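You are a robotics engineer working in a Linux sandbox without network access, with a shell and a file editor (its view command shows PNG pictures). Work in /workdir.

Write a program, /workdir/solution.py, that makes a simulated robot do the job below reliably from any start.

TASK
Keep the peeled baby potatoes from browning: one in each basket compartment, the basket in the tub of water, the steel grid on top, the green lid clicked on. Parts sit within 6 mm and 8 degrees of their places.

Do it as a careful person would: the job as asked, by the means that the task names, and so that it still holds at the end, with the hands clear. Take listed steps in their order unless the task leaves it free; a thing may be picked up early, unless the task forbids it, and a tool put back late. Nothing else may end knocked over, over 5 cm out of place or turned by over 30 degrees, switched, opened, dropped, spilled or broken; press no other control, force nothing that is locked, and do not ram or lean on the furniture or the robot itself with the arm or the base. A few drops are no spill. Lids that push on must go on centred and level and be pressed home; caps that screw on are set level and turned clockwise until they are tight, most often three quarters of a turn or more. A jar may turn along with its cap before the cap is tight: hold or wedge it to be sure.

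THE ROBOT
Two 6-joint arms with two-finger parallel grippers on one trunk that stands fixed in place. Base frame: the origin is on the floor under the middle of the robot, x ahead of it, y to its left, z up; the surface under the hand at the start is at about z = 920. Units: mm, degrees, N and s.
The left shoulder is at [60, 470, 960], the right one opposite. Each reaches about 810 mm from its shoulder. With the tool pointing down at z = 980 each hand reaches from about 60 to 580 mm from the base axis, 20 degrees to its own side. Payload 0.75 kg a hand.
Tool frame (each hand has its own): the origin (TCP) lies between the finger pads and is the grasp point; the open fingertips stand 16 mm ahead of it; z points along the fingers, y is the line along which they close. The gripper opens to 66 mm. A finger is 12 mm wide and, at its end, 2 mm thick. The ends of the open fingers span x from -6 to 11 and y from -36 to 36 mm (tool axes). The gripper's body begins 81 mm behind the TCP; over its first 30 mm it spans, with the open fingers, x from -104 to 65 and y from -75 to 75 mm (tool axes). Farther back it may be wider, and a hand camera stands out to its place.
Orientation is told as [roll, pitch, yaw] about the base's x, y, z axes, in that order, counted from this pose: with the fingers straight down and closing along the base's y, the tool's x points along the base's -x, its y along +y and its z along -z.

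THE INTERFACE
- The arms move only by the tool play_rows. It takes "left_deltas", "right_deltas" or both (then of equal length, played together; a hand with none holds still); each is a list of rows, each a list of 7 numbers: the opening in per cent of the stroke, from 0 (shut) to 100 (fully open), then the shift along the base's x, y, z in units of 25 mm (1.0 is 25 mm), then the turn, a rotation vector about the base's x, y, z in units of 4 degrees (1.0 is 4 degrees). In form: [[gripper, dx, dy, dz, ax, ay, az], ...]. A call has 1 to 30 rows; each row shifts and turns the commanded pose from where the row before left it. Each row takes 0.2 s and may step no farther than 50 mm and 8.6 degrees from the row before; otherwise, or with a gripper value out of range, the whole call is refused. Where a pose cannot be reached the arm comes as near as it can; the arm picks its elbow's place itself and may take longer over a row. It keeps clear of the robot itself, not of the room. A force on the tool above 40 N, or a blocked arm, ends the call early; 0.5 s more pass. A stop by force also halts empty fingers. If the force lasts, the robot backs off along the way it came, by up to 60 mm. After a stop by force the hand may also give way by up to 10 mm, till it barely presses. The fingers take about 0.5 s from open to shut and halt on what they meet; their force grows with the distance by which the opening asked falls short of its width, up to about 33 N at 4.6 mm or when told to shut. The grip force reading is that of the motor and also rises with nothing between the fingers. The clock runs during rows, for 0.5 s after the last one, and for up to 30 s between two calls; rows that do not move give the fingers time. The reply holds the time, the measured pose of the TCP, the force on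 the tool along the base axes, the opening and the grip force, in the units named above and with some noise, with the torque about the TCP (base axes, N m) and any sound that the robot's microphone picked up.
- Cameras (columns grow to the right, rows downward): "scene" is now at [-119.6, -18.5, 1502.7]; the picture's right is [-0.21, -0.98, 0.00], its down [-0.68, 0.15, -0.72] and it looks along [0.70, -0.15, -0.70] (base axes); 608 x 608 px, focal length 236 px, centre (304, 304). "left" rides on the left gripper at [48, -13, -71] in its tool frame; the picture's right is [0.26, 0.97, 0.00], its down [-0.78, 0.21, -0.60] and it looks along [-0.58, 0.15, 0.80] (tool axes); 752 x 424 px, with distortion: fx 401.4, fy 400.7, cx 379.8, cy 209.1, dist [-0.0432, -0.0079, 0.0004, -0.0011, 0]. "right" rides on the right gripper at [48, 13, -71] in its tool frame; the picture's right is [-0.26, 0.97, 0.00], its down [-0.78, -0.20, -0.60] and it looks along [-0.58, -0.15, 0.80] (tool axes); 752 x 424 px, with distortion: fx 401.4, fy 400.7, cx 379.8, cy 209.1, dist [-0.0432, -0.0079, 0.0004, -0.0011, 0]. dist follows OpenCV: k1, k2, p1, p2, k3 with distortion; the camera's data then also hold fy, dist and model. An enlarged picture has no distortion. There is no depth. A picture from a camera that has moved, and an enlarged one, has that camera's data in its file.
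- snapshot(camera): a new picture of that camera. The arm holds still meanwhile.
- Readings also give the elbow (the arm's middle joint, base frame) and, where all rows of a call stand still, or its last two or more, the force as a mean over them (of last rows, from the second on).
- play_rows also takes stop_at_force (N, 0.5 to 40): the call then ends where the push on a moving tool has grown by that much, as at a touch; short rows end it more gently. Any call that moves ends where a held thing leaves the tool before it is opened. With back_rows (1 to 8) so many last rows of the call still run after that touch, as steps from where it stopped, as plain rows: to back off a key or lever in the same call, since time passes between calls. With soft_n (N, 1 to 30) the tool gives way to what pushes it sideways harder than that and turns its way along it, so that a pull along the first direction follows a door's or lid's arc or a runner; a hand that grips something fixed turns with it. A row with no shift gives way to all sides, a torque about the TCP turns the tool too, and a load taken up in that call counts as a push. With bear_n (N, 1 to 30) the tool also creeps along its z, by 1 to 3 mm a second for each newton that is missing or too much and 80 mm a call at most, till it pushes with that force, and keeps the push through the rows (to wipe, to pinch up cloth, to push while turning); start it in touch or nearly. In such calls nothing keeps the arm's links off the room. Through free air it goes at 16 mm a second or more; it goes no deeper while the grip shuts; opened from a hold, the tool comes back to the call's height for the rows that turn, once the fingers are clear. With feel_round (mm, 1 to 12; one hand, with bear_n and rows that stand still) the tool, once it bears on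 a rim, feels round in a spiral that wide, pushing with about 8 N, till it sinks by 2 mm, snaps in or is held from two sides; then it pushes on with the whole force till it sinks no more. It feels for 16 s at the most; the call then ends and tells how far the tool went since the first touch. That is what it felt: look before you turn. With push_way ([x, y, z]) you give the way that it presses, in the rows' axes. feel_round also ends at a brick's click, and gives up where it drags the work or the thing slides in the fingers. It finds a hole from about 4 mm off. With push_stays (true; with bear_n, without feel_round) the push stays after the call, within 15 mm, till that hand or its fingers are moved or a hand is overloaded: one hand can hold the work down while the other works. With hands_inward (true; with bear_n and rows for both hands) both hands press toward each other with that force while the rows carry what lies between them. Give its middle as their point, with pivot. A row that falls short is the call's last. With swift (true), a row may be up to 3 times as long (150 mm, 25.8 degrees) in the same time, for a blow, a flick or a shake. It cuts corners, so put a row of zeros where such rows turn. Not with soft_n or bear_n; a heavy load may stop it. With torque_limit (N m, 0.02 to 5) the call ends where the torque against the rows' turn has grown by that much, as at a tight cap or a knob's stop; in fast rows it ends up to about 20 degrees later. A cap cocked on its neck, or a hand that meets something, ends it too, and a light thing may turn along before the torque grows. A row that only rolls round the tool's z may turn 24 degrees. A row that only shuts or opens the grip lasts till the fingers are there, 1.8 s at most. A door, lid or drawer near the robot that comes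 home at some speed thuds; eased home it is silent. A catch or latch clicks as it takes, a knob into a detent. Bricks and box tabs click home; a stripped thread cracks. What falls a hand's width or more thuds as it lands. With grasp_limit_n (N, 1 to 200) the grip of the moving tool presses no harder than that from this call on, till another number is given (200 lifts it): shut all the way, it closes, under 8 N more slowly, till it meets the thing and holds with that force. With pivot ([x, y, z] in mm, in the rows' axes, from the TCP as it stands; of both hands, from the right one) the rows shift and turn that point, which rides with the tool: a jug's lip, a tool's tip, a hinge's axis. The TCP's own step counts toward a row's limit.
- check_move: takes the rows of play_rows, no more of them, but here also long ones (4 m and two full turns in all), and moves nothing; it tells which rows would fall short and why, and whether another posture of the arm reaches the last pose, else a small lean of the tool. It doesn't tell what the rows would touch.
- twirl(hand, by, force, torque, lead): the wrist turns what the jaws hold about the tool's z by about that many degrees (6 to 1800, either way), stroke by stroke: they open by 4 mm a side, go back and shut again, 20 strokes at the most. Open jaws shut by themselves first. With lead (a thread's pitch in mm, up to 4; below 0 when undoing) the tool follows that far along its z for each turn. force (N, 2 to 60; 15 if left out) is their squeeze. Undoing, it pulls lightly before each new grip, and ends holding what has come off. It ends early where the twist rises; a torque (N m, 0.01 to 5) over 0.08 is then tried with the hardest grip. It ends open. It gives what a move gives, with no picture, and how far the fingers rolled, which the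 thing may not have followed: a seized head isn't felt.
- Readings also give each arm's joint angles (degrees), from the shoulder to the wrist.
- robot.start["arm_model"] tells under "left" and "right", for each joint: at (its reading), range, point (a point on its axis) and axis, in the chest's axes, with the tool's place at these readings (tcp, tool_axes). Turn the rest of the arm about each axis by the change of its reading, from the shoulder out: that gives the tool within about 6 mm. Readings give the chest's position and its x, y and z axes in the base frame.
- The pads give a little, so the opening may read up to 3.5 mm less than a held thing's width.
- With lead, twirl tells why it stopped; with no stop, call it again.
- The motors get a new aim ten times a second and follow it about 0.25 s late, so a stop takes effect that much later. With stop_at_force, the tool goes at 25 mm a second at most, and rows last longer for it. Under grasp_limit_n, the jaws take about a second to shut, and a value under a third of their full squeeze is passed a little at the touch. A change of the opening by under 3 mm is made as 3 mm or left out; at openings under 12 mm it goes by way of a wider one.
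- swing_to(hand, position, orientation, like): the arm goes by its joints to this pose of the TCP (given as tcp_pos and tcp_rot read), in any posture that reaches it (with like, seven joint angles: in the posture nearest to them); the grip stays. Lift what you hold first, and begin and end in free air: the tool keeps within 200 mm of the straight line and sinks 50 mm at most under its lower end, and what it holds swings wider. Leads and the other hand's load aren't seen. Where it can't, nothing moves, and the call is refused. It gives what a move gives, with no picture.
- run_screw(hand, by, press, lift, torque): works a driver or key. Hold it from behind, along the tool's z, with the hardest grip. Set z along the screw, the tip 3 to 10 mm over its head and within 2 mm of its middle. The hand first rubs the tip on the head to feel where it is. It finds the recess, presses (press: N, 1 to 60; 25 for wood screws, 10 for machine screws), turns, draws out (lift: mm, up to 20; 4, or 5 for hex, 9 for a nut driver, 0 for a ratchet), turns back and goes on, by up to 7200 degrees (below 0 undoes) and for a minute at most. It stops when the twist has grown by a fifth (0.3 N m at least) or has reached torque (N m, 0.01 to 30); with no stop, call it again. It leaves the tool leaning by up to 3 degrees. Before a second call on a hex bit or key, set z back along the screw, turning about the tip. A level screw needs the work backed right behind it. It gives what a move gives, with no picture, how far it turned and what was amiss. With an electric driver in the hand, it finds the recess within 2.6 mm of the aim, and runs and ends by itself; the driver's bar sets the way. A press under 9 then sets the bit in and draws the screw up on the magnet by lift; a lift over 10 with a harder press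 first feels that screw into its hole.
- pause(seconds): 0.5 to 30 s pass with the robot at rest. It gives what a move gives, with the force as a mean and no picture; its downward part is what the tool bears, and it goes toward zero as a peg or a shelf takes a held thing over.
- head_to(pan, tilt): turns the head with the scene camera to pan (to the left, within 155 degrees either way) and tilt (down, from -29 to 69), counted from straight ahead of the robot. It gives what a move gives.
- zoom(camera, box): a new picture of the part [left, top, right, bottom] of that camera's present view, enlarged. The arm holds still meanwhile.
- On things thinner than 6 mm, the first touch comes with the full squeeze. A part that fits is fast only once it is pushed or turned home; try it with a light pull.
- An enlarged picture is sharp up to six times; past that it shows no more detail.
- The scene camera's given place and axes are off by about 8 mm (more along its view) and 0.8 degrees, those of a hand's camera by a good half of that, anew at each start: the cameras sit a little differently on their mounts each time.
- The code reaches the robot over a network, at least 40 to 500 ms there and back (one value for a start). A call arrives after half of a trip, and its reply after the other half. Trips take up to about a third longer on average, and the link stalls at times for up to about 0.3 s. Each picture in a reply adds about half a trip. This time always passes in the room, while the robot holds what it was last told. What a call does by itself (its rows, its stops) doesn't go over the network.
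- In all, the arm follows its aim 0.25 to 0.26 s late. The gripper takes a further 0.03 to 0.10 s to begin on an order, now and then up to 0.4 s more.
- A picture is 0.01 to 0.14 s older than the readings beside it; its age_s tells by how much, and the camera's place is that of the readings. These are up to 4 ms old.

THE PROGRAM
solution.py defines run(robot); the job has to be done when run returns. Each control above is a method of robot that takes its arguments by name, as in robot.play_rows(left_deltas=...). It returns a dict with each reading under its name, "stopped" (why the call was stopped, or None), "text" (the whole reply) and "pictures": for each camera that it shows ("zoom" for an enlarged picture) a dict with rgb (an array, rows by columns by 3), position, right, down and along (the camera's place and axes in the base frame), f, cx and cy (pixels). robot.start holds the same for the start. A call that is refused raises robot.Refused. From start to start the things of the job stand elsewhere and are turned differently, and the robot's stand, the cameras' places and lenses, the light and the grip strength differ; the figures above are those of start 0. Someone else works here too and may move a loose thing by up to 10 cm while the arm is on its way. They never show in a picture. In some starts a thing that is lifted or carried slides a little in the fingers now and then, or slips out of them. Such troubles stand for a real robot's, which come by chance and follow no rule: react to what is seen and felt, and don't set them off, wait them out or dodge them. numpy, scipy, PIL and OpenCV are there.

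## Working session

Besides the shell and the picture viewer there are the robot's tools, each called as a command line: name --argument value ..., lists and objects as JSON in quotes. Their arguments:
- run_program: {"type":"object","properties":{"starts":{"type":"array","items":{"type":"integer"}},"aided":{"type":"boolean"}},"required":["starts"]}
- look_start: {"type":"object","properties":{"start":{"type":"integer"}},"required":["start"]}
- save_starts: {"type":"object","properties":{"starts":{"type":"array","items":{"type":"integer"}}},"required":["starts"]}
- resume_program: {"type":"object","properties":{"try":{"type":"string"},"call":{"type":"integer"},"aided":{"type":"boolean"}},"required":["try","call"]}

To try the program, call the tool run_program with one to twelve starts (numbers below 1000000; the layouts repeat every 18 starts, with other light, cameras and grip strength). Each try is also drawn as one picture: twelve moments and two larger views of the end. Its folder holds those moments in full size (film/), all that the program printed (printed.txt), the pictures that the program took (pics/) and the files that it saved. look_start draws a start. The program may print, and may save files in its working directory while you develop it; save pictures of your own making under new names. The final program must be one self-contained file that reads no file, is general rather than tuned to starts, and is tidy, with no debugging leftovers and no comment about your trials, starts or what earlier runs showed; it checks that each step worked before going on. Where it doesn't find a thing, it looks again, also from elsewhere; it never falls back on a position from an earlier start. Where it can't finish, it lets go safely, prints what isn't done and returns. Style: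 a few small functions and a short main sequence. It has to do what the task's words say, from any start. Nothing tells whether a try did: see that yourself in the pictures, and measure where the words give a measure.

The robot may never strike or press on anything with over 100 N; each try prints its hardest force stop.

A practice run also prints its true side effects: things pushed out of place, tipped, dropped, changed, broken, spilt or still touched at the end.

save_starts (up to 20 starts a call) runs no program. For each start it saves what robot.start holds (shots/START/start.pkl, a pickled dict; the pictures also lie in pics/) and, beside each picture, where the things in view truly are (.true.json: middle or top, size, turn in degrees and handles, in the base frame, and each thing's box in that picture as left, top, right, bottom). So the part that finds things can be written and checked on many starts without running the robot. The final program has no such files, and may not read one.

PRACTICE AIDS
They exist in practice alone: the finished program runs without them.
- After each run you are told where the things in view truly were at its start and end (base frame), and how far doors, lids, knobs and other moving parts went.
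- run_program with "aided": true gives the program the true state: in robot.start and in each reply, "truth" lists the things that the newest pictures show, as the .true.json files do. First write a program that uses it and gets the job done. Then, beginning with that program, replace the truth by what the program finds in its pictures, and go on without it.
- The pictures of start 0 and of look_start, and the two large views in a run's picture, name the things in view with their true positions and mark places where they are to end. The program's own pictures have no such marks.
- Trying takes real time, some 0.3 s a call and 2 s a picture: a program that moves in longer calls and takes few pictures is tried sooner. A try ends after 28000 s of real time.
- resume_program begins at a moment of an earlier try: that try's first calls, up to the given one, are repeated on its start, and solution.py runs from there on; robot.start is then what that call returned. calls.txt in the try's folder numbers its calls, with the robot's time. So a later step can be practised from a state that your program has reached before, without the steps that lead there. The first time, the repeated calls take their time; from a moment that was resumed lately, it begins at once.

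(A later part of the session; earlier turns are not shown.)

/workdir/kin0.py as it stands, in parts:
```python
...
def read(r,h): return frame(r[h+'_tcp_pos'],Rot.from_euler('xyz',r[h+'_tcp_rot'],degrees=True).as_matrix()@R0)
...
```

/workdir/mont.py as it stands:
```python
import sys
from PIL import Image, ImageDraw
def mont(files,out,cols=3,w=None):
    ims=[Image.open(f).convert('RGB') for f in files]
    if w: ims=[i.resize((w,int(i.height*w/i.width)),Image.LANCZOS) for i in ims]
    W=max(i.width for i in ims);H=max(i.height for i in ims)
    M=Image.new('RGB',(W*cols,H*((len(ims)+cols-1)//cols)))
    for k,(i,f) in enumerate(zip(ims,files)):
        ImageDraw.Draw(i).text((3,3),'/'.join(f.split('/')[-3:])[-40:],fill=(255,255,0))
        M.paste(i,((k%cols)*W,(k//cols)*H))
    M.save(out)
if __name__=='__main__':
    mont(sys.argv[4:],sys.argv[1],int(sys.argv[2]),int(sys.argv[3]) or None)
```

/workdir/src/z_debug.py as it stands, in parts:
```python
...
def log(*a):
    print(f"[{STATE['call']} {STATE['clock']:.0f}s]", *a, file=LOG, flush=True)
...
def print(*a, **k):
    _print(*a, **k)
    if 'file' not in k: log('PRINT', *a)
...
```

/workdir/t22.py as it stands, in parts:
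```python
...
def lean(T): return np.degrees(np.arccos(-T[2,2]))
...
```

```bash
cd /workdir; grep -n -v -E "sight|fit_errors" runs/011_start86/log.txt | cut -c1-260 | sed -n 1,110p
```

```text
1:[1 5s] swing left [ 300.  517. 1160.] lean 0 to 0 x 180 q [ 11. -18.  89.  -1. 110.  11.] miss [-2.3 -0.4 -1.9  0.6 -0.4  0.1] (1 calls 2.6s)
2:[2 11s] swing right [ 300. -517. 1160.] lean 0 to 0 x 180 q [-13. -18.  88.   1. 111. -12.] miss [ 0.3  2.8 -4.3 -1.2 -0.8  0. ] (1 calls 3.5s)
7:[8 11s] survey {'grid': '[595.3 158.7 920. ] tilt 0.0 yaw 0', 'basket': '[576.4 326.8 920. ] tilt 0.1 yaw 1', 'lid': '[ 473.2 -264.4  919.8] tilt 0.0 yaw -0', 'tub': '[506.  -36.5 920.1] tilt 0.0 yaw -0'} SCENE [[0.999999, 3e-06, -0.001533, 2.284831], [3e-06
8:[9 22s] swing left [ 553.7  451.3 1109.4] lean 10 to -16 x 74 q [ -1.  25.  45.  -2. 102. 103.] miss [ 2.7 -0.6  0.2 -0.2 -1.7 -0.4] (1 calls 3.6s)
12:[11 27s] swing left [ 458.9  329.3 1116.7] lean 0 to 0 x 164 q [-21.  13.  63.   0. 103.  -3.] miss [-2.4  0.5  8.7  1.   0.6  0.5] (1 calls 3.3s)
15:[13 32s] swing left [ 534.6  220.1 1119. ] lean 15 to -16 x -106 q [ -31.   31.   31.    7.  102. -102.] miss [ 4.6 -0.1 -7.5 -1.2  1.1 -0. ] (1 calls 3.0s)
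18:[15 36s] swing left [ 611.   337.7 1153.1] lean 30 to -36 x -36 q [ -10.   32.   30.  -11.   92. -157.] miss [-2.5  0.6  7.1 -0.6 -1.5 -0.4] (1 calls 4.2s)
22:[17 40s] swing left [ 599.5  198.9 1123.3] lean 45 to -50 x -50 q [ -21.   23.   57.  -22.   61. -146.] miss [-0.8 -5.5  6.  -0.1 -0.8 -1.5] (1 calls 3.1s)
25:[19 44s] swing left [ 509.    85.1 1115. ] lean 35 to -30 x -104 q [ -45.   23.   53.    9.   68. -123.] miss [ 9.6  2.2 -9.4  1.5  0.9  1. ] (1 calls 2.4s)
28:[21 50s] swing left [ 300.  517. 1160.] lean 0 to 0 x 180 q [ 11. -19.  89.  -1. 109.  14.] miss [-6.6  0.6 -6.2  1.9  0.9  1.2] (1 calls 3.5s)
30:[22 50s] look_again basket moved 0.0 [576.4 326.8 919.9] tilt 0.1 yaw 1 (1 calls 2.0s)
32:[23 50s] look_again grid moved 0.3 [595.  158.6 920.1] tilt 0.1 yaw 0 (1 calls 1.5s)
33:[23 50s] calibrate [ 0.8  0.5 -0.8 -1.3  0.2 -1.3  0.  -0.   0.1 -0.4 -0.1 -0.   5.1 -2.7  1.6  0.1  0.3 -0.   6.9  3.2] (15 calls 40.0s)
34:[24 57s] swing right [ 433.2 -143.9 1108.8] lean 5 to 26 x 116 q [ 43.  29.  39.  -3. 107. 105.] miss [ 5.6 -5.5  0.   0.7  1.8 -0.4] (1 calls 3.1s)
37:[26 62s] swing right [ 357.8 -288.7 1090.6] lean 0 to 0 x -154 q [31. -1. 85.  1. 98.  5.] miss [-3.  -2.9 -1.5 -1.1 -1.5  0.7] (1 calls 2.6s)
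40:[28 67s] swing right [ 474.1 -404.4 1098.4] lean 10 to 26 x -64 q [   8.    4.   76.    2.   92. -110.] miss [ 3.8 -0.8 -2.8  0.8 -1.4 -0.3] (1 calls 2.5s)
43:[31 78s] swing right [ 521.5 -256.7 1124.5] lean 25 to 46 x 46 q [ 22.  13.  63.   8.  81. 154.] miss [ 0.   3.4 -1.4  1.2  1.3  1. ] (2 calls 7.5s)
46:[33 82s] swing right [ 522.2  -78.2 1178.4] lean 45 to 64 x 64 q [ 34.  30.  34.  20.  77. 152.] miss [-0.6  0.2 -0.4 -0.  -0.2  0.6] (1 calls 4.3s)
49:[37 97s] swing right [ 486.1   48.6 1159. ] lean 70 to 30 x 30 q [  59.   30.   53.  -45.   42. -133.] miss [ 2.1 -2.5  8.6  1.1 -1.8 -0.7] (3 calls 12.6s)
53:[40 108s] swing right [ 300. -517. 1160.] lean 0 to 0 x 180 q [-13. -21.  92.  -1. 108. -12.] miss [-3.6  8.6 -0.3  0.4  1.6  1.9] (2 calls 7.0s)
55:[41 108s] look_again basket moved 0.0 [576.5 326.8 919.9] tilt 0.1 yaw 1 (1 calls 1.3s)
57:[42 108s] look_again grid moved 0.4 [595.3 158.7 920. ] tilt 0.1 yaw 0 (1 calls 1.3s)
59:[43 108s] look_again lid moved 0.5 [ 472.8 -264.4  920. ] tilt 0.0 yaw -0 (1 calls 1.1s)
61:[44 108s] look_again tub moved 0.4 [506.3 -36.5 920.1] tilt 0.1 yaw 0 (1 calls 1.0s)
62:[44 108s] calibrate [-0.2  0.7 -0.9  1.2 -0.4  0.9  0.  -0.1  0.1 -0.2  0.   0.1  0.2 -3.5  5.5  0.1 -0.1  0.1  8.9 -0.3] (21 calls 56.9s)
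64:[45 108s] look_again basket moved 0.0 [576.4 326.8 919.9] tilt 0.1 yaw 1 (1 calls 1.4s)
65:[46 108s] free_compartments [0, 1, 2, 3] (2 calls 2.9s)
66:[48 108s] loose_potatoes ['[459.3 370.4 941. ] 92 1.00', '[442.6  87.8 941. ] 104 1.00', '[453.3 255.8 941. ] 12 1.00', '[435.3 198.  941. ] 4 1.00'] (0 calls 0.8s)
67:[48 108s] plan_step cost 0.2 left [0.7 0.1 8. ] lean 5 to -170 x 10 open 62 end None (0 calls 0.4s)
68:[49 115s] swing left [ 458.   376.6 1013.7] lean 5 to -78 x 102 q [-12.   7.  90.  -3.  82.  69.] miss [ 4.1 -1.3 -1.4 -0.3 -1.   0.7] (1 calls 3.3s)
69:[50 116s] settle left miss [ 1.8 -0.9 -1.3 -0.2 -0.4  0.4] lead [-0.7 -0.5  0.9  0.8 -1.9 -1. ] (1 calls 1.0s)
70:[51 116s] crossing [456.5 368.7 943.3] from [459.3 370.4 941. ] near [456.3 367.4 941. ] turn 92 88 match 1.00 truth [(445, 364, 945, 3)] (0 calls 0.0s)
71:[57 122s] glide left [456.4 369.4 951.2] lean 5 to -78 x 102 miss [ 0.6 -0.3  0.4  0.  -0.1 -0.2] w 61.9 (6 calls 4.5s)
72:[57 122s] settle left miss [ 0.6 -0.3  0.4  0.  -0.1 -0.2] lead [-0.7 -0.1  0.9  1.  -1.9 -1. ] (0 calls 0.0s)
73:[58 124s] grip left width 39.2 (1 calls 2.2s)
74:[58 124s] grasp cost 0.2 left [0.7 0.1 8. ] lean 5 to -170 x 10 open 62 end None held [-0.8  0.6  7.2] (7 calls 6.7s)
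75:[61 128s] glide left [455.6 370.  990.4] lean 5 to -79 x 102 miss [0.6 0.2 3.6 0.  0.1 0.1] w 39.2 (3 calls 3.8s)
76:[61 128s] plan_drop cost 12.1 left [-31.4  30.5  47.5] lean 16 to -45 x 135 open 45 end None (0 calls 0.1s)
77:[62 130s] swing left [ 544.5  356.9 1016.6] lean 16 to -44 x 136 q [-11.  15.  78.  -8.  72.  37.] miss [  2.    2.  -10.2   0.4   1.5   0. ] (1 calls 2.4s)
78:[63 131s] settle left miss [ 0.2  1.4 -2.3  0.1  0.4 -0.2] lead [-0.2  0.1 -0.8  0.9 -0.4 -0.6] (1 calls 1.2s)
80:[64 131s] look_again basket moved 0.0 [576.4 326.8 919.9] tilt 0.0 yaw 1 (1 calls 1.4s)
81:[65 132s] settle left miss [-0.4 -0.3 -2.2  0.2  0.4 -0.2] lead [-0.4  0.3 -0.8  1.1 -0.2 -0.7] (1 calls 1.3s)
82:[71 138s] glide left [544.5 356.8 967.4] lean 16 to -44 x 136 miss [ 0.3 -0.9 -0.3 -0.1  0.  -0. ] w 38.8 (6 calls 6.5s)
83:[71 138s] settle left miss [ 0.3 -0.9 -0.3 -0.1  0.  -0. ] lead [-0.8  0.2  0.   1.  -0.9 -1. ] (0 calls 0.0s)
84:[72 140s] grip left width 47.6 (1 calls 1.2s)
85:[77 144s] glide left [ 544.5  356.8 1016.6] lean 16 to -44 x 136 miss [ 0.6  1.4 -0.4 -0.  -0.   0.2] w 47.6 (5 calls 3.7s)
86:[78 149s] swing left [ 300.  517. 1160.] lean 0 to 0 x 180 q [ 11. -21.  90.   1. 109.  12.] miss [ -0.4  -4.1 -11.7  -0.6   2.5  -0.8] (1 calls 3.0s)
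88:[79 149s] look_again basket moved 0.9 [575.6 326.9 919.9] tilt 0.1 yaw 1 (1 calls 1.9s)
89:[80 149s] free_compartments [0, 2, 3] (2 calls 3.2s)
90:[82 149s] loose_potatoes ['[442.6  87.8 941. ] 104 1.00', '[453.3 255.8 941. ] 12 1.00', '[435.3 198.  941. ] 4 1.00'] (0 calls 0.6s)
91:[82 149s] plan_step cost 0.5 left [0.7 0.1 8. ] lean 5 to -170 x 10 open 62 end None (0 calls 0.3s)
92:[84 159s] swing left [ 459.2  258.2 1013.7] lean 5 to -158 x 22 q [-29.  20.  72.  -1.  93. 131.] miss [ 7.9  1.4  1.4 -2.  -1.3  0.3] (2 calls 5.7s)
93:[86 161s] settle left miss [ 0.3  0.7  1.4 -0.5 -0.3  0.2] lead [ 0.2 -1.3  1.3 -0.3 -2.5  0. ] (2 calls 1.5s)
94:[87 161s] crossing [450.1 253.8 944.3] from [453.3 255.8 941. ] near [448.2 251.9 941. ] turn 12 4 match 0.99 truth [(441, 249, 945, 3)] (0 calls 0.0s)
95:[93 166s] glide left [450.7 254.  952.2] lean 5 to -158 x 22 miss [-0.4 -0.4 -1.7  0.1  0.3 -0.3] w 61.6 (6 calls 3.7s)
96:[93 166s] settle left miss [-0.4 -0.4 -1.7  0.1  0.3 -0.3] lead [-0.2 -1.5  1.2 -0.2 -2.1  0.4] (0 calls 0.0s)
97:[94 169s] grip left width 39.2 (1 calls 2.3s)
98:[94 169s] grasp cost 0.5 left [0.7 0.1 8. ] lean 5 to -170 x 10 open 62 end None held [ 0.6 -0.2  9.9] (7 calls 6.0s)
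99:[97 172s] glide left [450.4 253.7 994.2] lean 5 to -155 x 22 miss [ 0.5  0.8 -0.6 -0.  -0.2  0.2] w 39.2 (3 calls 3.5s)
100:[97 172s] plan_drop cost 10.8 left [-32.  -32.4  41.8] lean 24 to 45 x 45 open 45 end None (0 calls 0.1s)
101:[98 175s] swing left [ 544.   293.9 1018.7] lean 24 to 46 x 46 q [-30.  24.  65.  24.  83. 105.] miss [  1.1   1.  -13.7   1.4   1.    0.4] (1 calls 3.4s)
102:[100 177s] settle left miss [-0.6 -0.7 -3.3  0.3  0.3  0.1] lead [-0.4 -0.4  1.4  1.1 -1.9 -1.2] (2 calls 2.6s)
104:[101 177s] look_again basket moved 0.3 [575.3 326.7 919.9] tilt 0.1 yaw 1 (1 calls 1.4s)
105:[103 180s] settle left miss [ 0.1 -1.   1.9 -0.4 -0.1  0. ] lead [-0.4 -0.6  0.8  0.6 -1.7 -1. ] (2 calls 4.7s)
106:[110 186s] glide left [543.8 293.8 961.7] lean 24 to 46 x 46 miss [-1.1  0.8 -1.5  0.3  0.5 -0.2] w 39.2 (7 calls 7.4s)
107:[118 194s] settle left miss [-1.3 -1.4  0.6  0.1 -0.  -0.2] lead [-1.1 -0.6  1.6  0.5 -2.  -1.2] (8 calls 12.8s)
108:[119 200s] grip left width 42.7 (1 calls 6.8s)
109:[124 205s] glide left [ 543.8  293.9 1018.8] lean 24 to 46 x 46 miss [-0.4 -0.1  1.1 -0.3 -0.3  0.2] w 43.0 (5 calls 6.7s)
110:[125 211s] swing left [ 300.  517. 1160.] lean 0 to 0 x 180 q [ 11. -23.  91.   1. 107.  12.] miss [  5.1  -3.1 -11.8  -0.9   4.2  -0.4] (1 calls 7.2s)
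116:[133 220s] swing right [ 549.5 -148.  1157.1] lean 65 to 37 x 37 q [ 34.   6.  86.   6.  25. 171.] miss [12.4 -4.5  7.5  1.5 -1.3  0.1] (1 calls 7.5s)
119:[136 228s] swing right [ 300. -517. 1160.] lean 0 to 0 x 180 q [-12. -20.  91.   3. 108. -16.] miss [-10.4  -7.1  -1.7  -3.6   2.5  -3.6] (2 calls 12.7s)
120:[137 234s] TEXT heard: thud, thud, thud, thud
121:[138 235s] swing left [ 533.1  252.8 1157.3] lean 65 to -29 x -29 q [ -25.   -5.   99.   -9.   23. -166.] miss [ 4.9  2.2  4.9 -1.1 -1.3 -0.3] (2 calls 8.8s)
124:[140 242s] swing left [ 300.  517. 1160.] lean 0 to 0 x 180 q [ 11. -20.  92.  -3. 108.  15.] miss [-8.1  8.2  6.   4.   0.7  3.8] (1 calls 3.9s)
125:[142 250s] swing right [ 544.  -307.5 1167.4] lean 60 to 23 x 23 q [ 18.  -7.  95.   5.  33. 170.] miss [ 6.  -3.2 -1.2  1.9 -0.3  0.4] (2 calls 4.8s)
128:[145 258s] swing right [ 300. -517. 1160.] lean 0 to 0 x 180 q [-13. -20.  92.   3. 108. -16.] miss [-8.  -5.7  5.  -4.   1.3 -3.4] (2 calls 7.0s)
129:[147 266s] swing left [ 529.2  407.4 1167.7] lean 60 to -13 x -13 q [  -7.  -13.  101.   -7.   33. -167.] miss [ 4.   3.4 -6.7 -1.3 -0.2  0. ] (2 calls 8.3s)
132:[150 274s] swing left [ 300.  517. 1160.] lean 0 to 0 x 180 q [ 11. -19.  92.  -2. 107.  15.] miss [-9.2  5.   6.4  3.2  0.7  2.7] (2 calls 7.4s)
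133:[152 283s] swing right [ 557.4 -459.  1138.5] lean 55 to 5 x 5 q [  1.  -7.  98.   3.  36. 171.] miss [ 4.7 -5.4 -4.3  1.7 -0.9  0.1] (2 calls 7.4s)
136:[154 288s] swing right [ 397.4 -145.2 1167.4] lean 60 to 49 x 49 q [ 42. -13. 104.  10.  31. 167.] miss [-2.8  0.6  7.6  0.4 -0.5  0.7] (1 calls 4.8s)
139:[156 296s] swing right [ 300. -517. 1160.] lean 0 to 0 x 180 q [-13. -20.  92.   3. 108. -17.] miss [-6.6 -5.4  2.5 -4.   1.7 -3.8] (1 calls 5.7s)
140:[157 302s] swing left [ 402.5  227.8 1138.9] lean 55 to -40 x -40 q [ -36.  -21.  112.   -5.   35. -170.] miss [ 5.6  1.5 -1.2 -1.1  0.   0.1] (1 calls 4.8s)
143:[159 310s] swing left [ 300.  517. 1160.] lean 0 to 0 x 180 q [ 11. -21.  92.  -2. 107.  14.] miss [-2.3  4.7  1.8  2.4  1.8  1.9] (1 calls 4.4s)
144:[161 317s] swing right [ 406.1 -295.9 1182.4] lean 50 to 33 x 33 q [ 26. -24. 103.   4.  53. 170.] miss [ 4.  -3.6 -3.2  1.8 -0.3  0.2] (2 calls 6.4s)
147:[164 325s] swing right [ 300. -517. 1160.] lean 0 to 0 x 180 q [-13. -22.  93.   3. 107. -15.] miss [-2.  -3.8  2.2 -3.   2.5 -1.9] (2 calls 8.3s)
148:[165 332s] swing left [ 410.7  395.6 1187.4] lean 45 to -19 x -19 q [ -10.  -25.  101.   -4.   62. -168.] miss [-2.7 -0.9 -0.2 -1.9 -1.2 -0. ] (1 calls 5.4s)
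151:[167 339s] swing left [ 300.  517. 1160.] lean 0 to 0 x 180 q [ 11. -22.  93.  -1. 107.  13.] miss [1.  2.9 1.8 1.7 1.6 0.9] (1 calls 6.1s)
152:[169 347s] swing right [ 408.1 -456.7 1147.8] lean 45 to 8 x 8 q [  0. -30. 112.   4.  55. 169.] miss [-0.5 -2.3  2.3  1.6 -1.6  0.2] (2 calls 6.5s)
155:[170 347s] look_again TROUBLE the basket is not to be seen
156:[170 347s] free_compartments TROUBLE the basket is not to be seen
157:[170 347s] PRINT Starting the step anew: the basket is not to be seen.
158:[170 347s] let_go left (0 calls 0.0s)
159:[170 347s] let_go right (0 calls 0.0s)
160:[172 356s] swing right [ 300. -517. 1160.] lean 0 to 0 x 180 q [-13. -22.  93.   2. 108. -14.] miss [-0.  -4.2  0.7 -2.9  1.9 -1.3] (2 calls 8.4s)
166:[180 365s] swing right [ 549.5 -148.  1157.1] lean 65 to 37 x 37 q [ 34.   7.  84.   4.  26. 172.] miss [ 6.6 -7.9  6.1  2.3 -0.6  0.1] (1 calls 5.6s)
169:[183 373s] swing right [ 300. -517. 1160.] lean 0 to 0 x 180 q [-13. -20.  91.   3. 108. -16.] miss [-8.5 -4.9  0.7 -3.7  2.  -3. ] (2 calls 7.2s)
170:[184 379s] swing left [ 533.1  252.8 1157.3] lean 65 to -29 x -29 q [ -25.   -5.   99.   -9.   23. -167.] miss [ 4.1  4.5 -0.5 -0.8 -0.7 -0.2] (1 calls 6.7s)
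173:[186 387s] swing left [ 300.  517. 1160.] lean 0 to 0 x 180 q [ 11. -20.  92.  -3. 108.  16.] miss [-7.5  6.6  6.2  3.9  0.7  3.5] (1 calls 5.9s)
174:[188 394s] swing right [ 544.  -307.5 1167.4] lean 60 to 23 x 23 q [ 19.  -7.  95.   5.  33. 170.] miss [ 7.8 -4.7 -4.7  1.6  0.1  0. ] (2 calls 5.8s)
177:[191 402s] swing right [ 300. -517. 1160.] lean 0 to 0 x 180 q [-13. -20.  92.   3. 108. -16.] miss [-9.1 -5.   5.9 -4.   0.8 -3.2] (2 calls 5.9s)
178:[193 410s] swing left [ 529.2  407.4 1167.7] lean 60 to -13 x -13 q [  -7.  -14.  102.   -8.   32. -167.] miss [ 4.7  2.9 -9.4 -1.2  0.4  0.1] (2 calls 7.2s)
181:[196 419s] swing left [ 300.  517. 1160.] lean 0 to 0 x 180 q [ 11. -19.  92.  -2. 107.  14.] miss [-8.8  3.5  8.1  2.8  0.3  2. ] (2 calls 7.6s)
182:[198 427s] swing right [ 557.4 -459.  1138.5] lean 55 to 5 x 5 q [  1.  -8.  98.   4.  35. 171.] miss [ 5.2 -5.5 -7.2  1.5 -0.2 -0.1] (2 calls 7.5s)
185:[200 433s] swing right [ 397.4 -145.2 1167.4] lean 60 to 49 x 49 q [ 43. -13. 103.   8.  31. 168.] miss [-1.2 -4.   7.   0.5 -0.6  0.7] (1 calls 4.4s)
188:[202 440s] swing right [ 300. -517. 1160.] lean 0 to 0 x 180 q [-13. -21.  92.   3. 109. -16.] miss [-3.7 -5.5 -0.6 -4.   1.6 -2.9] (1 calls 8.4s)
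189:[203 447s] swing left [ 402.5  227.8 1138.9] lean 55 to -40 x -40 q [ -35.  -21.  112.   -6.   35. -169.] miss [ 4.   0.9 -3.2 -1.3  0.2  0.3] (1 calls 6.3s)
192:[205 454s] swing left [ 300.  517. 1160.] lean 0 to 0 x 180 q [ 11. -21.  92.  -1. 108.  13.] miss [-0.8  4.5  1.4  1.9  1.5  1.6] (1 calls 6.0s)
193:[207 461s] swing right [ 406.1 -295.9 1182.4] lean 50 to 33 x 33 q [ 25. -25. 104.   4.  52. 170.] miss [2.3 0.4 2.5 2.1 0.  0.5] (2 calls 6.8s)
196:[209 469s] swing right [ 300. -517. 1160.] lean 0 to 0 x 180 q [-13. -22.  92.   2. 108. -15.] miss [-1.8 -3.5  0.8 -2.8  2.2 -2.1] (1 calls 5.3s)
197:[210 475s] swing left [ 410.7  395.6 1187.4] lean 45 to -19 x -19 q [ -11.  -26.  101.   -4.   61. -170.] miss [-2.1  2.4  0.7 -1.3 -0.9 -0.4] (1 calls 5.8s)
```

View /workdir/runs/011_start86/film.png

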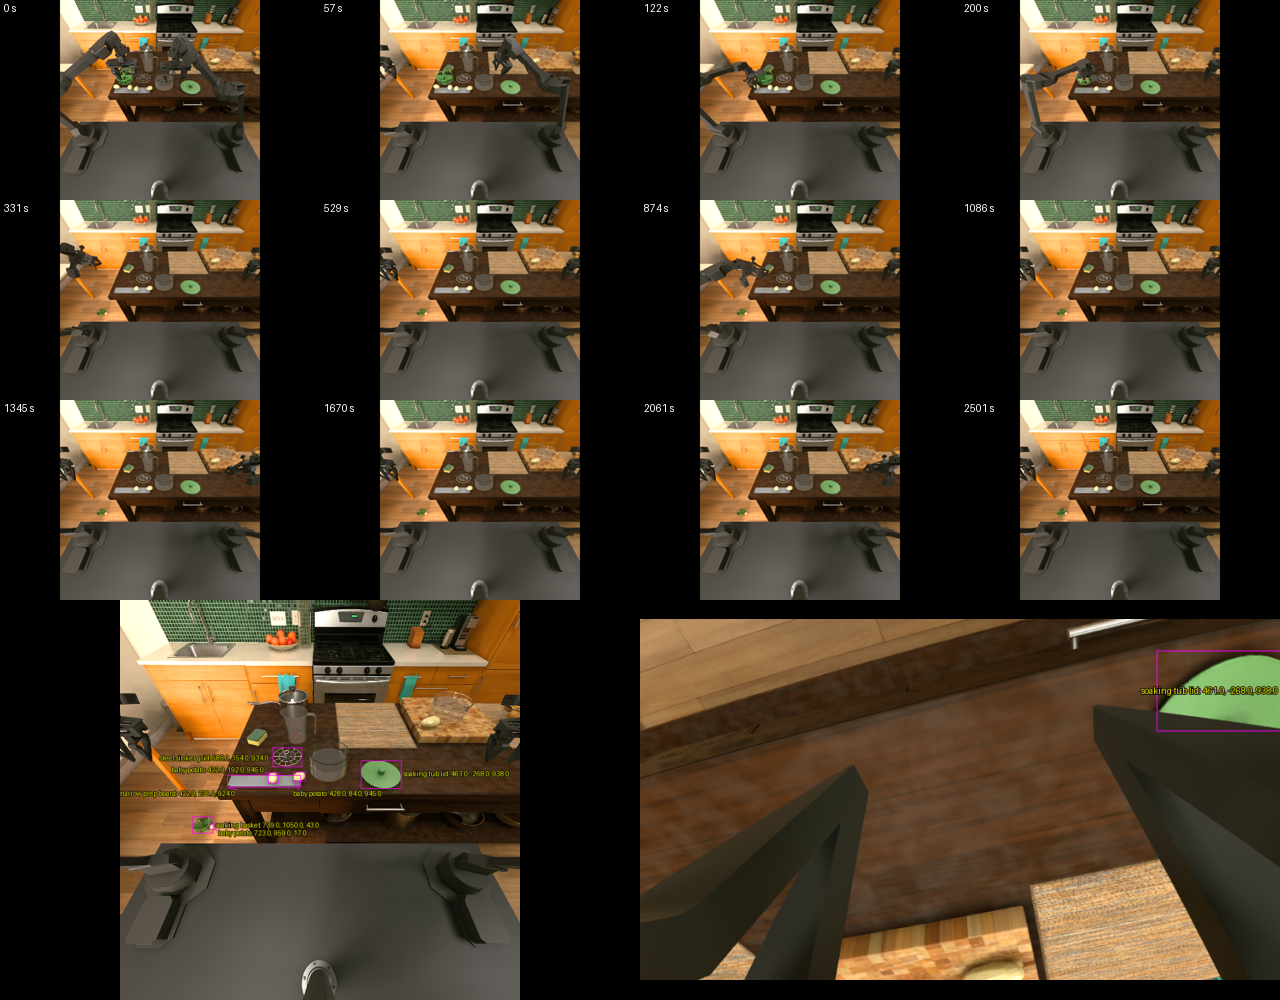

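```bash
cd /workdir; ls runs/011_start86/film | head -20; ls runs/011_start86/pics | sed -n 1,200p | grep png | tr '\n' ' ' | cut -c1-1500; echo; for r in runs/011_*; do echo $r; grep -E "plan_drop|grip (left|right)" $r/log.txt | grep -A1 plan_drop | grep -v '^--' | sed -E 's/^\[[0-9]+ [0-9]+s\] //; s/open 45 end None//; s/\([0-9]+ calls.*//' | paste - - | cut -c1-200; done
```

```text
00_0s.png
01_57s.png
02_122s.png
03_200s.png
04_331s.png
05_529s.png
06_874s.png
07_1086s.png
08_1345s.png
09_1670s.png
10_2061s.png
11_2501s.png
000_left.png 000_right.png 000_scene.png 004_zoom.png 005_zoom.png 006_zoom.png 007_zoom.png 008_zoom.png 009_zoom.png 013_left.png 016_left.png 018_left.png 021_left.png 023_left.png 026_left.png 029_zoom.png 030_zoom.png 033_right.png 035_right.png 038_right.png 042_right.png 045_right.png 051_right.png 055_zoom.png 056_zoom.png 057_zoom.png 058_zoom.png 059_zoom.png 060_zoom.png 061_zoom.png 062_zoom.png 066_left.png 081_zoom.png 098_zoom.png 099_zoom.png 100_zoom.png 101_zoom.png 107_left.png 123_zoom.png 151_zoom.png 152_zoom.png 153_zoom.png 154_zoom.png 155_zoom.png 156_zoom.png 157_zoom.png 159_right.png 165_left.png 170_right.png 176_left.png 182_right.png 185_right.png 188_left.png 193_right.png 198_left.png 202_right.png 206_zoom.png 207_zoom.png 208_zoom.png 209_zoom.png 210_zoom.png 211_zoom.png 212_zoom.png 214_right.png 219_left.png 224_right.png 229_left.png 235_right.png 237_right.png 241_left.png 245_right.png 249_left.png 253_right.png 257_zoom.png 258_zoom.png 259_zoom.png 260_zoom.png 261_zoom.png 262_zoom.png 263_zoom.png 265_right.png 268_left.png 272_right.png 276_left.png 282_right.png 284_right.png 287_left.png 292_right.png 296_left.png 301_right.png 304_zoom.png 305_zoom.png 306_zoom.png 307_zoom.png 308_zoom.png 309_zoom.png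 310_zoom.png 312_right.png 317_left.png 321_right.png 

runs/011_start72
plan_drop cost 12.9 left [29.8 31.  52.3] lean 16 to 45 x -135  	grip left width 45.0 
plan_drop cost 11.5 left [-31.8 -31.4  47.1] lean 16 to 45 x 45  	grip left width 46.2 
plan_drop cost 12.0 left [-31.6  30.7  47.5] lean 16 to -45 x 135  	grip left width 46.5 
plan_drop cost 13.9 left [ 27.5 -32.   53.8] lean 26 to -7 x -30  	grip left width 45.6 
runs/011_start73
plan_drop cost 13.3 left [31.  29.6 52.4] lean 19 to 12 x 45  	grip left width 45.6 
plan_drop cost 12.7 left [-33.7  33.   46.9] lean 16 to -45 x 135  	grip left width 46.4 
plan_drop none 	grip right width 38.8 
plan_drop cost 13.4 right [-32.8 -31.1  52.4] lean 40 to 45 x -135  	grip right width 47.9 
plan_drop cost 14.7 left [ 26.  -30.6  52.4] lean 19 to 3 x -30  	grip left width 47.1 
runs/011_start74
plan_drop cost 13.0 left [28.5 29.9 53. ] lean 24 to 45 x 45  	grip left width 46.0 
plan_drop cost 12.4 left [-30.5  30.3  47.5] lean 16 to -45 x 135  	grip left width 46.0 
plan_drop cost 12.6 left [-30.6 -31.   47.5] lean 16 to 45 x -135  	grip left width 48.4 
plan_drop cost 13.2 left [ 31.6 -30.9  51.5] lean 8 to -45 x -45  	grip left width 45.6 
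runs/011_start76
plan_drop cost 12.5 left [-30.7  30.3  47.5] lean 16 to -45 x 135  	grip left width 46.8 
plan_drop cost 13.0 left [30.6 29.8 52.9] lean 16 to 45 x 45  	grip left width 45.5 
plan_drop cost 13.0 left [ 29.9 -31.2  52.3] lean 16 to -45 x 135  	grip left width 46.3 
plan_drop cost 11.6 left [-32.2 -31.9  45.9] lean 24 to 45 x 45  	grip left width 46.5 
runs/011_start77
plan_drop cost 11.7 left [-30.8  30.4  47.5] lean 16 to -45 x 135  	grip left width 46.2 
plan_drop cost 13.2 left [30.1 28.9 51.8] lean 16 to 45 x 45  	grip left width 45.8 
plan_drop cost 13.0 left [-30.4 -30.3  46.6] lean 24 to 45 x -135  	grip left width 45.3 
plan_drop cost 13.1 left [ 29.7 -30.5  49.6] lean 0 to 0 x -45  	grip left width 46.9 
runs/011_start78
plan_drop cost 13.6 left [-32.7  31.6  48.7] lean 24 to -45 x 135  	grip left width 46.0 
plan_drop cost 12.8 left [27.1 30.6 52.4] lean 19 to -3 x 30  	grip left width 45.8 
plan_drop cost 13.1 left [ 29.4 -29.1  53.6] lean 24 to -45 x 135  	grip left width 44.9 
plan_drop cost 13.5 left [-32.4 -31.5  54. ] lean 19 to 12 x -135  	grip left width 45.8 
runs/011_start80
plan_drop cost 12.9 left [30.2 30.6 50.7] lean 8 to 45 x 45  	grip left width 48.0 
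plan_drop cost 13.1 left [ 30.9 -29.4  51.8] lean 16 to -45 x -45  	grip left width 44.7 
plan_drop cost 12.3 left [-31.4  31.4  45.9] lean 24 to -45 x -45  	grip left width 45.3 
plan_drop cost 12.0 left [-31.2 -30.5  47.5] lean 16 to 45 x -135  	grip left width 44.7 
runs/011_start83
plan_drop cost 12.6 left [-31.7  30.8  48.7] lean 24 to -45 x 135  	grip left width 46.8 
plan_drop cost 13.8 left [29.1 31.3 52.6] lean 19 to -3 x 30  	grip left width 46.2 
plan_drop cost 14.7 left [-32.9 -32.6  51.1] lean 26 to 22 x 45  	grip left width 46.0 
plan_drop cost 14.5 left [ 27.1 -30.5  54.3] lean 26 to -7 x 150  	grip left width 46.4 
runs/011_start84
plan_drop cost 11.4 left [-30.8  30.8  47.5] lean 16 to -45 x 135  	grip left width 46.9 
plan_drop cost 12.1 left [-30.3 -32.6  47.5] lean 16 to 45 x -135  	grip left width 43.9 
plan_drop cost 13.5 left [ 30.4 -31.3  52.3] lean 16 to -45 x 135  	grip left width 47.6 
plan_drop cost 13.3 left [31.1 29.4 54.7] lean 24 to 45 x 45  	grip left width 46.0 
runs/011_start86
plan_drop cost 12.1 left [-31.4  30.5  47.5] lean 16 to -45 x 135  	grip left width 47.6 
plan_drop cost 10.8 left [-32.  -32.4  41.8] lean 24 to 45 x 45  	grip left width 42.7 
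runs/011_start87
plan_drop cost 12.4 left [-31.1 -31.6  45.9] lean 24 to 45 x 45  	grip left width 46.2 
plan_drop cost 12.9 left [29.6 30.5 51.8] lean 16 to 45 x 45  	grip left width 46.2 
plan_drop cost 12.9 left [-30.9  30.6  46.6] lean 24 to -45 x 135  	grip left width 44.1 
plan_drop cost 15.2 left [ 31.3 -30.5  50.7] lean 8 to -45 x -45  	grip left width 46.8 
runs/011_start89
plan_drop cost 12.5 left [-31.3  31.3  45.9] lean 24 to -45 x -45  	grip left width 45.4 
plan_drop cost 12.7 left [-32.  -31.1  45.9] lean 24 to 45 x 45  	grip left width 45.8 
plan_drop cost 12.9 left [29.3 29.3 51.8] lean 16 to 45 x 45  	grip left width 45.6 
plan_drop cost 12.7 left [ 29.3 -29.7  52. ] lean 16 to -45 x -45  	grip left width 46.3 
```

```bash
cd /workdir; python3 mont.py tmp/m.png 2 640 runs/011_start86/pics/099_zoom.png runs/011_start86/pics/123_zoom.png runs/011_start86/pics/107_left.png runs/011_start86/pics/013_left.png; for r in runs/011_*; do grep -E "plan_drop|grip (left|right)" $r/log.txt | grep -B1 -A1 plan_drop | grep -v '^--' | sed -E 's/^\[[0-9]+ [0-9]+s\] //; s/open 45 end None//; s/\([0-9]+ calls.*//; s/grip (left|right) width//; s/plan_drop cost//' | tr '\n' ' ' | sed -E 's/lean/l/g' ; echo; done
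```

```text
 37.2   12.9 left [29.8 31.  52.3] l 16 to 45 x -135    45.0   38.8   11.5 left [-31.8 -31.4  47.1] l 16 to 45 x 45    46.2   37.5   12.0 left [-31.6  30.7  47.5] l 16 to -45 x 135    46.5   36.6   13.9 left [ 27.5 -32.   53.8] l 26 to -7 x -30    45.6  
 36.9   13.3 left [31.  29.6 52.4] l 19 to 12 x 45    45.6   37.2   12.7 left [-33.7  33.   46.9] l 16 to -45 x 135    46.4   38.8  plan_drop none   38.8   38.8   13.4 right [-32.8 -31.1  52.4] l 40 to 45 x -135    47.9   38.0   14.7 left [ 26.  -30.6  52.4] l 19 to 3 x -30    47.1  
 37.4   13.0 left [28.5 29.9 53. ] l 24 to 45 x 45    46.0   37.1   12.4 left [-30.5  30.3  47.5] l 16 to -45 x 135    46.0   39.4   12.6 left [-30.6 -31.   47.5] l 16 to 45 x -135    48.4   37.8   13.2 left [ 31.6 -30.9  51.5] l 8 to -45 x -45    45.6  
 37.7   12.5 left [-30.7  30.3  47.5] l 16 to -45 x 135    46.8   36.7   13.0 left [30.6 29.8 52.9] l 16 to 45 x 45    45.5   37.7   13.0 left [ 29.9 -31.2  52.3] l 16 to -45 x 135    46.3   37.7   11.6 left [-32.2 -31.9  45.9] l 24 to 45 x 45    46.5  
 37.4   11.7 left [-30.8  30.4  47.5] l 16 to -45 x 135    46.2   37.2   13.2 left [30.1 28.9 51.8] l 16 to 45 x 45    45.8   37.6   13.0 left [-30.4 -30.3  46.6] l 24 to 45 x -135    45.3   39.2   13.1 left [ 29.7 -30.5  49.6] l 0 to 0 x -45    46.9  
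 37.1   13.6 left [-32.7  31.6  48.7] l 24 to -45 x 135    46.0   37.4   12.8 left [27.1 30.6 52.4] l 19 to -3 x 30    45.8   37.4   13.1 left [ 29.4 -29.1  53.6] l 24 to -45 x 135    44.9   36.9   13.5 left [-32.4 -31.5  54. ] l 19 to 12 x -135    45.8  
 39.0   12.9 left [30.2 30.6 50.7] l 8 to 45 x 45    48.0   37.2   13.1 left [ 30.9 -29.4  51.8] l 16 to -45 x -45    44.7   38.1   12.3 left [-31.4  31.4  45.9] l 24 to -45 x -45    45.3   35.7   12.0 left [-31.2 -30.5  47.5] l 16 to 45 x -135    44.7  
 37.6   12.6 left [-31.7  30.8  48.7] l 24 to -45 x 135    46.8   37.2   13.8 left [29.1 31.3 52.6] l 19 to -3 x 30    46.2   37.0   14.7 left [-32.9 -32.6  51.1] l 26 to 22 x 45    46.0   37.4   14.5 left [ 27.1 -30.5  54.3] l 26 to -7 x 150    46.4  
 38.0   11.4 left [-30.8  30.8  47.5] l 16 to -45 x 135    46.9   35.0   12.1 left [-30.3 -32.6  47.5] l 16 to 45 x -135    43.9   38.4   13.5 left [ 30.4 -31.3  52.3] l 16 to -45 x 135    47.6   36.8   13.3 left [31.1 29.4 54.7] l 24 to 45 x 45    46.0  
 39.2   12.1 left [-31.4  30.5  47.5] l 16 to -45 x 135    47.6   39.2   10.8 left [-32.  -32.4  41.8] l 24 to 45 x 45    42.7  
 37.2   12.4 left [-31.1 -31.6  45.9] l 24 to 45 x 45    46.2   37.2   12.9 left [29.6 30.5 51.8] l 16 to 45 x 45    46.2   35.4   12.9 left [-30.9  30.6  46.6] l 24 to -45 x 135    44.1   38.1   15.2 left [ 31.3 -30.5  50.7] l 8 to -45 x -45    46.8  
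 37.7   12.5 left [-31.3  31.3  45.9] l 24 to -45 x -45    45.4   37.2   12.7 left [-32.  -31.1  45.9] l 24 to 45 x 45    45.8   38.2   12.9 left [29.3 29.3 51.8] l 16 to 45 x 45    45.6   37.2   12.7 left [ 29.3 -29.7  52. ] l 16 to -45 x -45    46.3  
```

View /workdir/tmp/m.png

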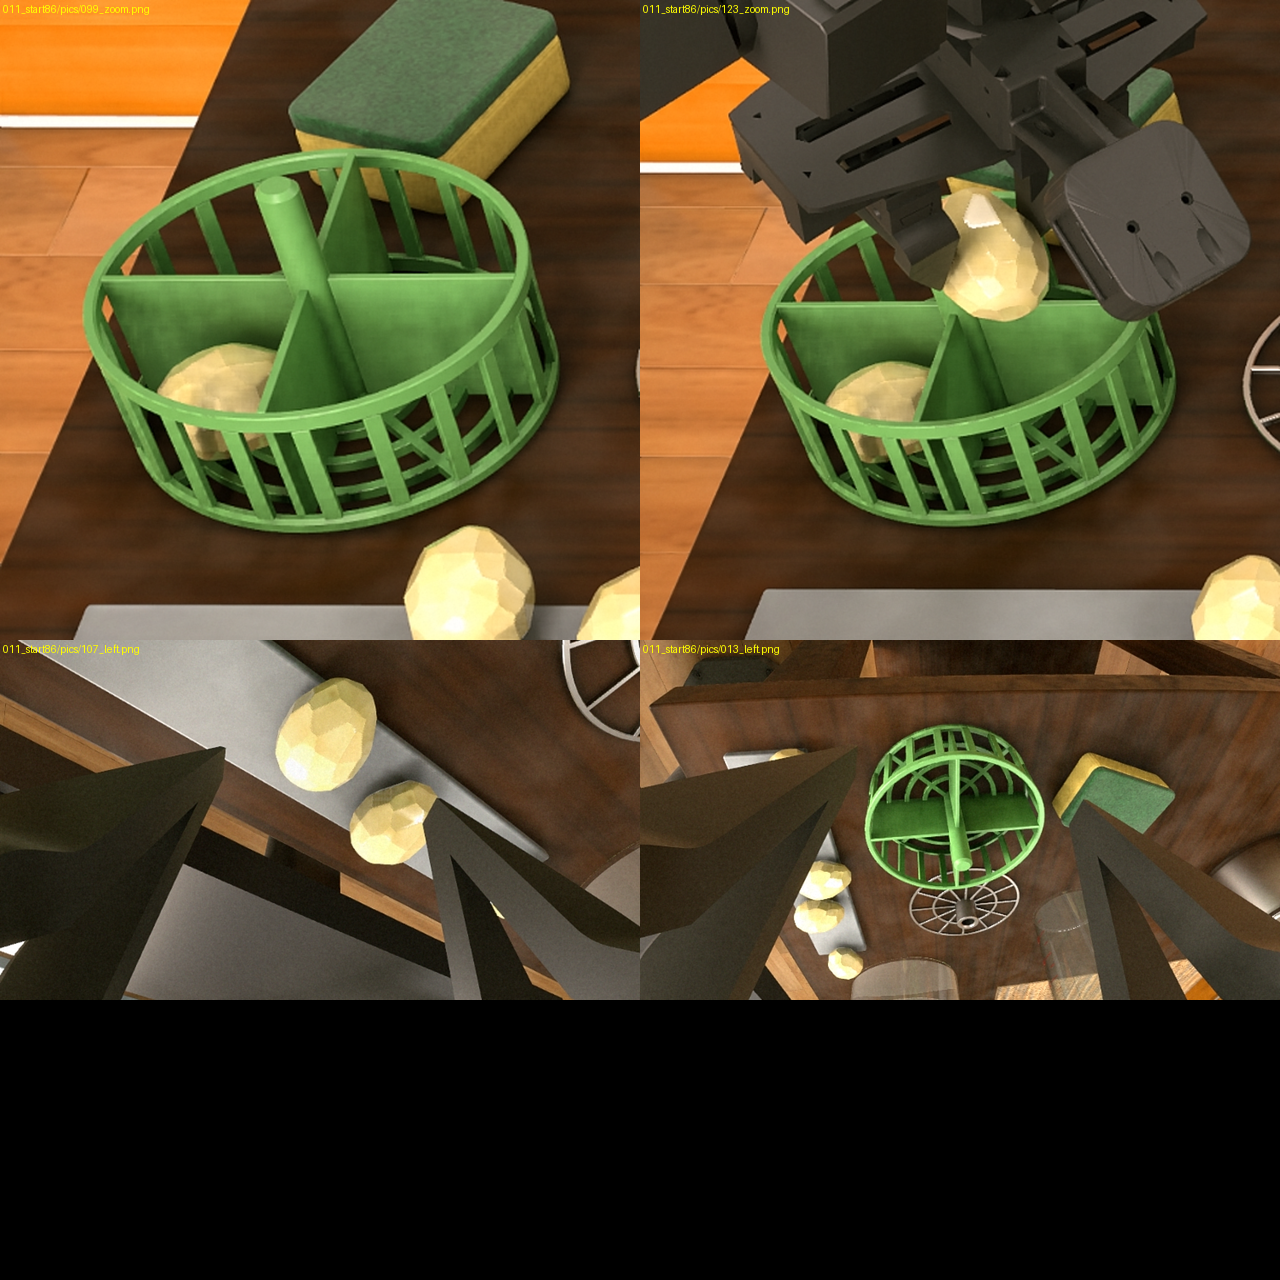

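```bash
cd /workdir; cat > t26.py <<'E'
import re,glob,sys
for r in sorted(glob.glob(sys.argv[1])):
    L=open(r+'/log.txt').read().splitlines()
    for i,l in enumerate(L):
        if 'plan_drop cost' in l:
            blk=L[i:i+16]
            g=[k for k,x in enumerate(blk) if ' grip ' in x]
            if not g: continue
            g=g[0]
            w0=[x for x in blk[:g] if ' w ' in x]
            if not w0: continue
            w0=float(re.search(r' w ([\d.]+)',w0[-1]).group(1)); w1=float(re.search(r'width ([\d.]+)',blk[g]).group(1))
            m=re.search(r' w ([\d.]+)',blk[g+1]); w2=float(m.group(1)) if m else 0
            mv=[x for x in L[i+g:i+g+8] if 'look_again basket' in x]
            print(r[-7:], re.search(r'(\[[-\d. ]+\] lean.*) open',l).group(1).ljust(48), f"w0 {w0} short {w0+9-w1:.1f} later {w2-w1:.1f}", re.search(r'moved [\d.]+',mv[0]).group(0) if mv else '', re.search(r'miss (\[.*?\])',blk[g-1]).group(1))
E
python3 t26.py 'runs/011_*'
```

```text
start72 [29.8 31.  52.3] lean 16 to 45 x -135            w0 37.2 short 1.2 later 1.2 moved 0.7 [ 0.2 -0.1 -1.2 -0.1 -0.   0. ]
start72 [-31.8 -31.4  47.1] lean 16 to 45 x 45           w0 38.8 short 1.6 later 1.5 moved 0.7 [ 0.1  0.1 -0.6 -0.1 -0.2 -0.4]
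start72 [-31.6  30.7  47.5] lean 16 to -45 x 135         w0 37.5 short 0.0 later 0.0 moved 0.3 [ 0.2  0.8 -1.4  0.1  0.1 -0.2]
start72 [ 27.5 -32.   53.8] lean 26 to -7 x -30          w0 36.6 short 0.0 later 0.0 moved 0.1 [ 0.4 -0.7 -2.3 -0.1  0.1  0.1]
start73 [31.  29.6 52.4] lean 19 to 12 x 45              w0 36.9 short 0.3 later 0.4 moved 3.4 [ 0.6  0.6  0.1 -0.  -0.1  0. ]
start73 [-33.7  33.   46.9] lean 16 to -45 x 135         w0 37.2 short -0.2 later 0.0 moved 4.1 [-0.1 -0.2 -1.   0.2  0.2 -0.1]
start73 [-32.8 -31.1  52.4] lean 40 to 45 x -135         w0 38.8 short -0.1 later 0.0 moved 1.1 [-0.4  0.7  1.2  0.1  0.1  0. ]
start73 [ 26.  -30.6  52.4] lean 19 to 3 x -30           w0 38.0 short -0.1 later 0.0 moved 1.1 [-0.5 -0.2  1.9 -0.   0.1  0.2]
start74 [28.5 29.9 53. ] lean 24 to 45 x 45              w0 37.4 short 0.4 later 0.4 moved 0.3 [-0.3 -0.3 -0.5  0.1 -0.1 -0. ]
start74 [-30.5  30.3  47.5] lean 16 to -45 x 135         w0 37.1 short 0.1 later 0.0 moved 0.3 [ 0.9 -0.8  1.  -0.1 -0.2  0. ]
start74 [-30.6 -31.   47.5] lean 16 to 45 x -135         w0 39.4 short 0.0 later 0.0 moved 0.4 [-0.2 -0.9  0.4  0.2  0.2 -0.2]
start74 [ 31.6 -30.9  51.5] lean 8 to -45 x -45          w0 36.7 short 0.1 later 0.0 moved 0.1 [-0.2 -0.5 -2.7  0.1  0.4 -0.3]
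start76 [-30.7  30.3  47.5] lean 16 to -45 x 135         w0 37.7 short -0.1 later 0.0 moved 0.0 [ 0.1 -0.3 -1.4  0.1  0.  -0. ]
start76 [30.6 29.8 52.9] lean 16 to 45 x 45              w0 36.7 short 0.2 later 0.0 moved 0.9 [ 0.4  1.2  0.4 -0.3 -0.1  0.3]
start76 [ 29.9 -31.2  52.3] lean 16 to -45 x 135         w0 37.7 short 0.4 later 0.2 moved 1.6 [-0.3 -0.1 -0.8 -0.1 -0.1 -0. ]
start76 [-32.2 -31.9  45.9] lean 24 to 45 x 45           w0 37.7 short 0.2 later 0.0 moved 1.0 [-0.2 -0.8 -0.5 -0.   0.   0.1]
start77 [-30.8  30.4  47.5] lean 16 to -45 x 135         w0 37.2 short 0.0 later 0.0 moved 0.2 [0.1 0.1 0.4 0.1 0.2 0.1]
start77 [30.1 28.9 51.8] lean 16 to 45 x 45              w0 37.2 short 0.4 later 0.4 moved 1.7 [-0.1 -0.6 -0.2 -0.2 -0.1  0.1]
start77 [-30.4 -30.3  46.6] lean 24 to 45 x -135         w0 36.5 short 0.2 later 0.2 moved 1.2 [ 0.7 -0.2 -0.5  0.1  0.1  0.2]
start77 [ 29.7 -30.5  49.6] lean 0 to 0 x -45            w0 38.9 short 1.0 later 1.1 moved 1.5 [ 0.6 -0.6  0.  -0.1  0.  -0.1]
start78 [-32.7  31.6  48.7] lean 24 to -45 x 135         w0 37.1 short 0.1 later 0.0 moved 3.6 [ 0.3 -0.6  0.4 -0.1 -0.   0. ]
start78 [27.1 30.6 52.4] lean 19 to -3 x 30              w0 37.4 short 0.6 later 0.7 moved 0.9 [ 0.7 -0.3  0.4 -0.   0.2  0. ]
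start78 [ 29.4 -29.1  53.6] lean 24 to -45 x 135         w0 37.4 short 1.5 later 1.6 moved 1.8 [-0.5  0.9 -2.1  0.3  0.2 -0.2]
start78 [-32.4 -31.5  54. ] lean 19 to 12 x -135         w0 36.8 short 0.0 later 0.0 moved 3.2 [-0.1 -0.2  1.5 -0.1  0.1  0. ]
start80 [30.2 30.6 50.7] lean 8 to 45 x 45               w0 39.0 short 0.0 later 0.0 moved 1.3 [ 0.1  0.3 -0.  -0.  -0.  -0. ]
start80 [ 30.9 -29.4  51.8] lean 16 to -45 x -45         w0 36.9 short 1.2 later 1.2 moved 0.8 [ 0.1 -0.9  1.3 -0.2  0.  -0.1]
start80 [-31.4  31.4  45.9] lean 24 to -45 x -45         w0 38.1 short 1.8 later 1.8 moved 2.8 [-0.1 -0.4  2.  -0.2 -0.   0.1]
start80 [-31.2 -30.5  47.5] lean 16 to 45 x -135         w0 35.7 short 0.0 later 0.0 moved 0.1 [-0.7 -0.6  0.8 -0.1 -0.1 -0.1]
start83 [-31.7  30.8  48.7] lean 24 to -45 x 135         w0 37.6 short -0.2 later 0.0 moved 1.5 [-0.6  0.1 -0.4 -0.  -0.1 -0. ]
start83 [29.1 31.3 52.6] lean 19 to -3 x 30              w0 37.2 short 0.0 later 0.0 moved 0.3 [-0.4  0.5 -0.1  0.   0.1  0. ]
start83 [-32.9 -32.6  51.1] lean 26 to 22 x 45           w0 37.0 short 0.0 later 0.0 moved 0.1 [-0.   0.  -2.   0.4  0.2  0.1]
start83 [ 27.1 -30.5  54.3] lean 26 to -7 x 150          w0 37.4 short 0.0 later 0.0 moved 1.6 [ 0.1 -1.3  0.3  0.1  0.  -0.1]
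start84 [-30.8  30.8  47.5] lean 16 to -45 x 135         w0 38.0 short 0.1 later 0.0 moved 1.0 [ 0.3 -0.3  0.1 -0.1 -0.2  0.1]
start84 [-30.3 -32.6  47.5] lean 16 to 45 x -135         w0 35.0 short 0.1 later 0.0 moved 0.4 [-0.2 -0.5  0.5 -0.2  0.   0.1]
start84 [ 30.4 -31.3  52.3] lean 16 to -45 x 135         w0 38.4 short -0.2 later 0.0 moved 1.9 [ 0.7 -0.5 -0.2  0.   0.2  0.2]
start84 [31.1 29.4 54.7] lean 24 to 45 x 45              w0 36.8 short -0.2 later 0.0 moved 0.3 [ 1.1 -0.2 -0.3  0.2  0.  -0.2]
start86 [-31.4  30.5  47.5] lean 16 to -45 x 135         w0 38.8 short 0.2 later 0.0 moved 0.9 [ 0.3 -0.9 -0.3 -0.1  0.  -0. ]
start86 [-32.  -32.4  41.8] lean 24 to 45 x 45           w0 39.2 short 5.5 later 0.3  [-1.3 -1.4  0.6  0.1 -0.  -0.2]
start87 [-31.1 -31.6  45.9] lean 24 to 45 x 45           w0 37.2 short 0.0 later 0.0 moved 0.4 [ 0.2 -0.3 -0.2 -0.  -0.1  0.2]
start87 [29.6 30.5 51.8] lean 16 to 45 x 45              w0 37.2 short 0.0 later 0.0 moved 0.5 [ 0.9 -0.2 -1.2  0.2 -0.2  0.2]
start87 [-30.9  30.6  46.6] lean 24 to -45 x 135         w0 35.4 short 0.3 later 0.3 moved 1.5 [ 0.5 -0.4 -0.1 -0.2 -0.2 -0.1]
start87 [ 31.3 -30.5  50.7] lean 8 to -45 x -45          w0 38.1 short 0.3 later 0.0 moved 1.2 [-0.1 -0.6 -1.9  0.  -0.  -0.3]
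start89 [-31.3  31.3  45.9] lean 24 to -45 x -45         w0 37.0 short 0.6 later 0.4 moved 2.0 [ 0.1 -0.1  1.   0.2 -0.1 -0. ]
start89 [-32.  -31.1  45.9] lean 24 to 45 x 45           w0 37.2 short 0.4 later 0.3 moved 1.6 [-0.3  0.4  0.3  0.1 -0.3 -0. ]
start89 [29.3 29.3 51.8] lean 16 to 45 x 45              w0 38.2 short 1.6 later 1.4 moved 1.3 [ 0.4 -1.   0.8 -0.3 -0.2 -0.2]
start89 [ 29.3 -29.7  52. ] lean 16 to -45 x -45         w0 37.2 short -0.1 later 0.0 moved 0.5 [-0.5  0.8 -0.5  0.1  0.2  0.2]
```

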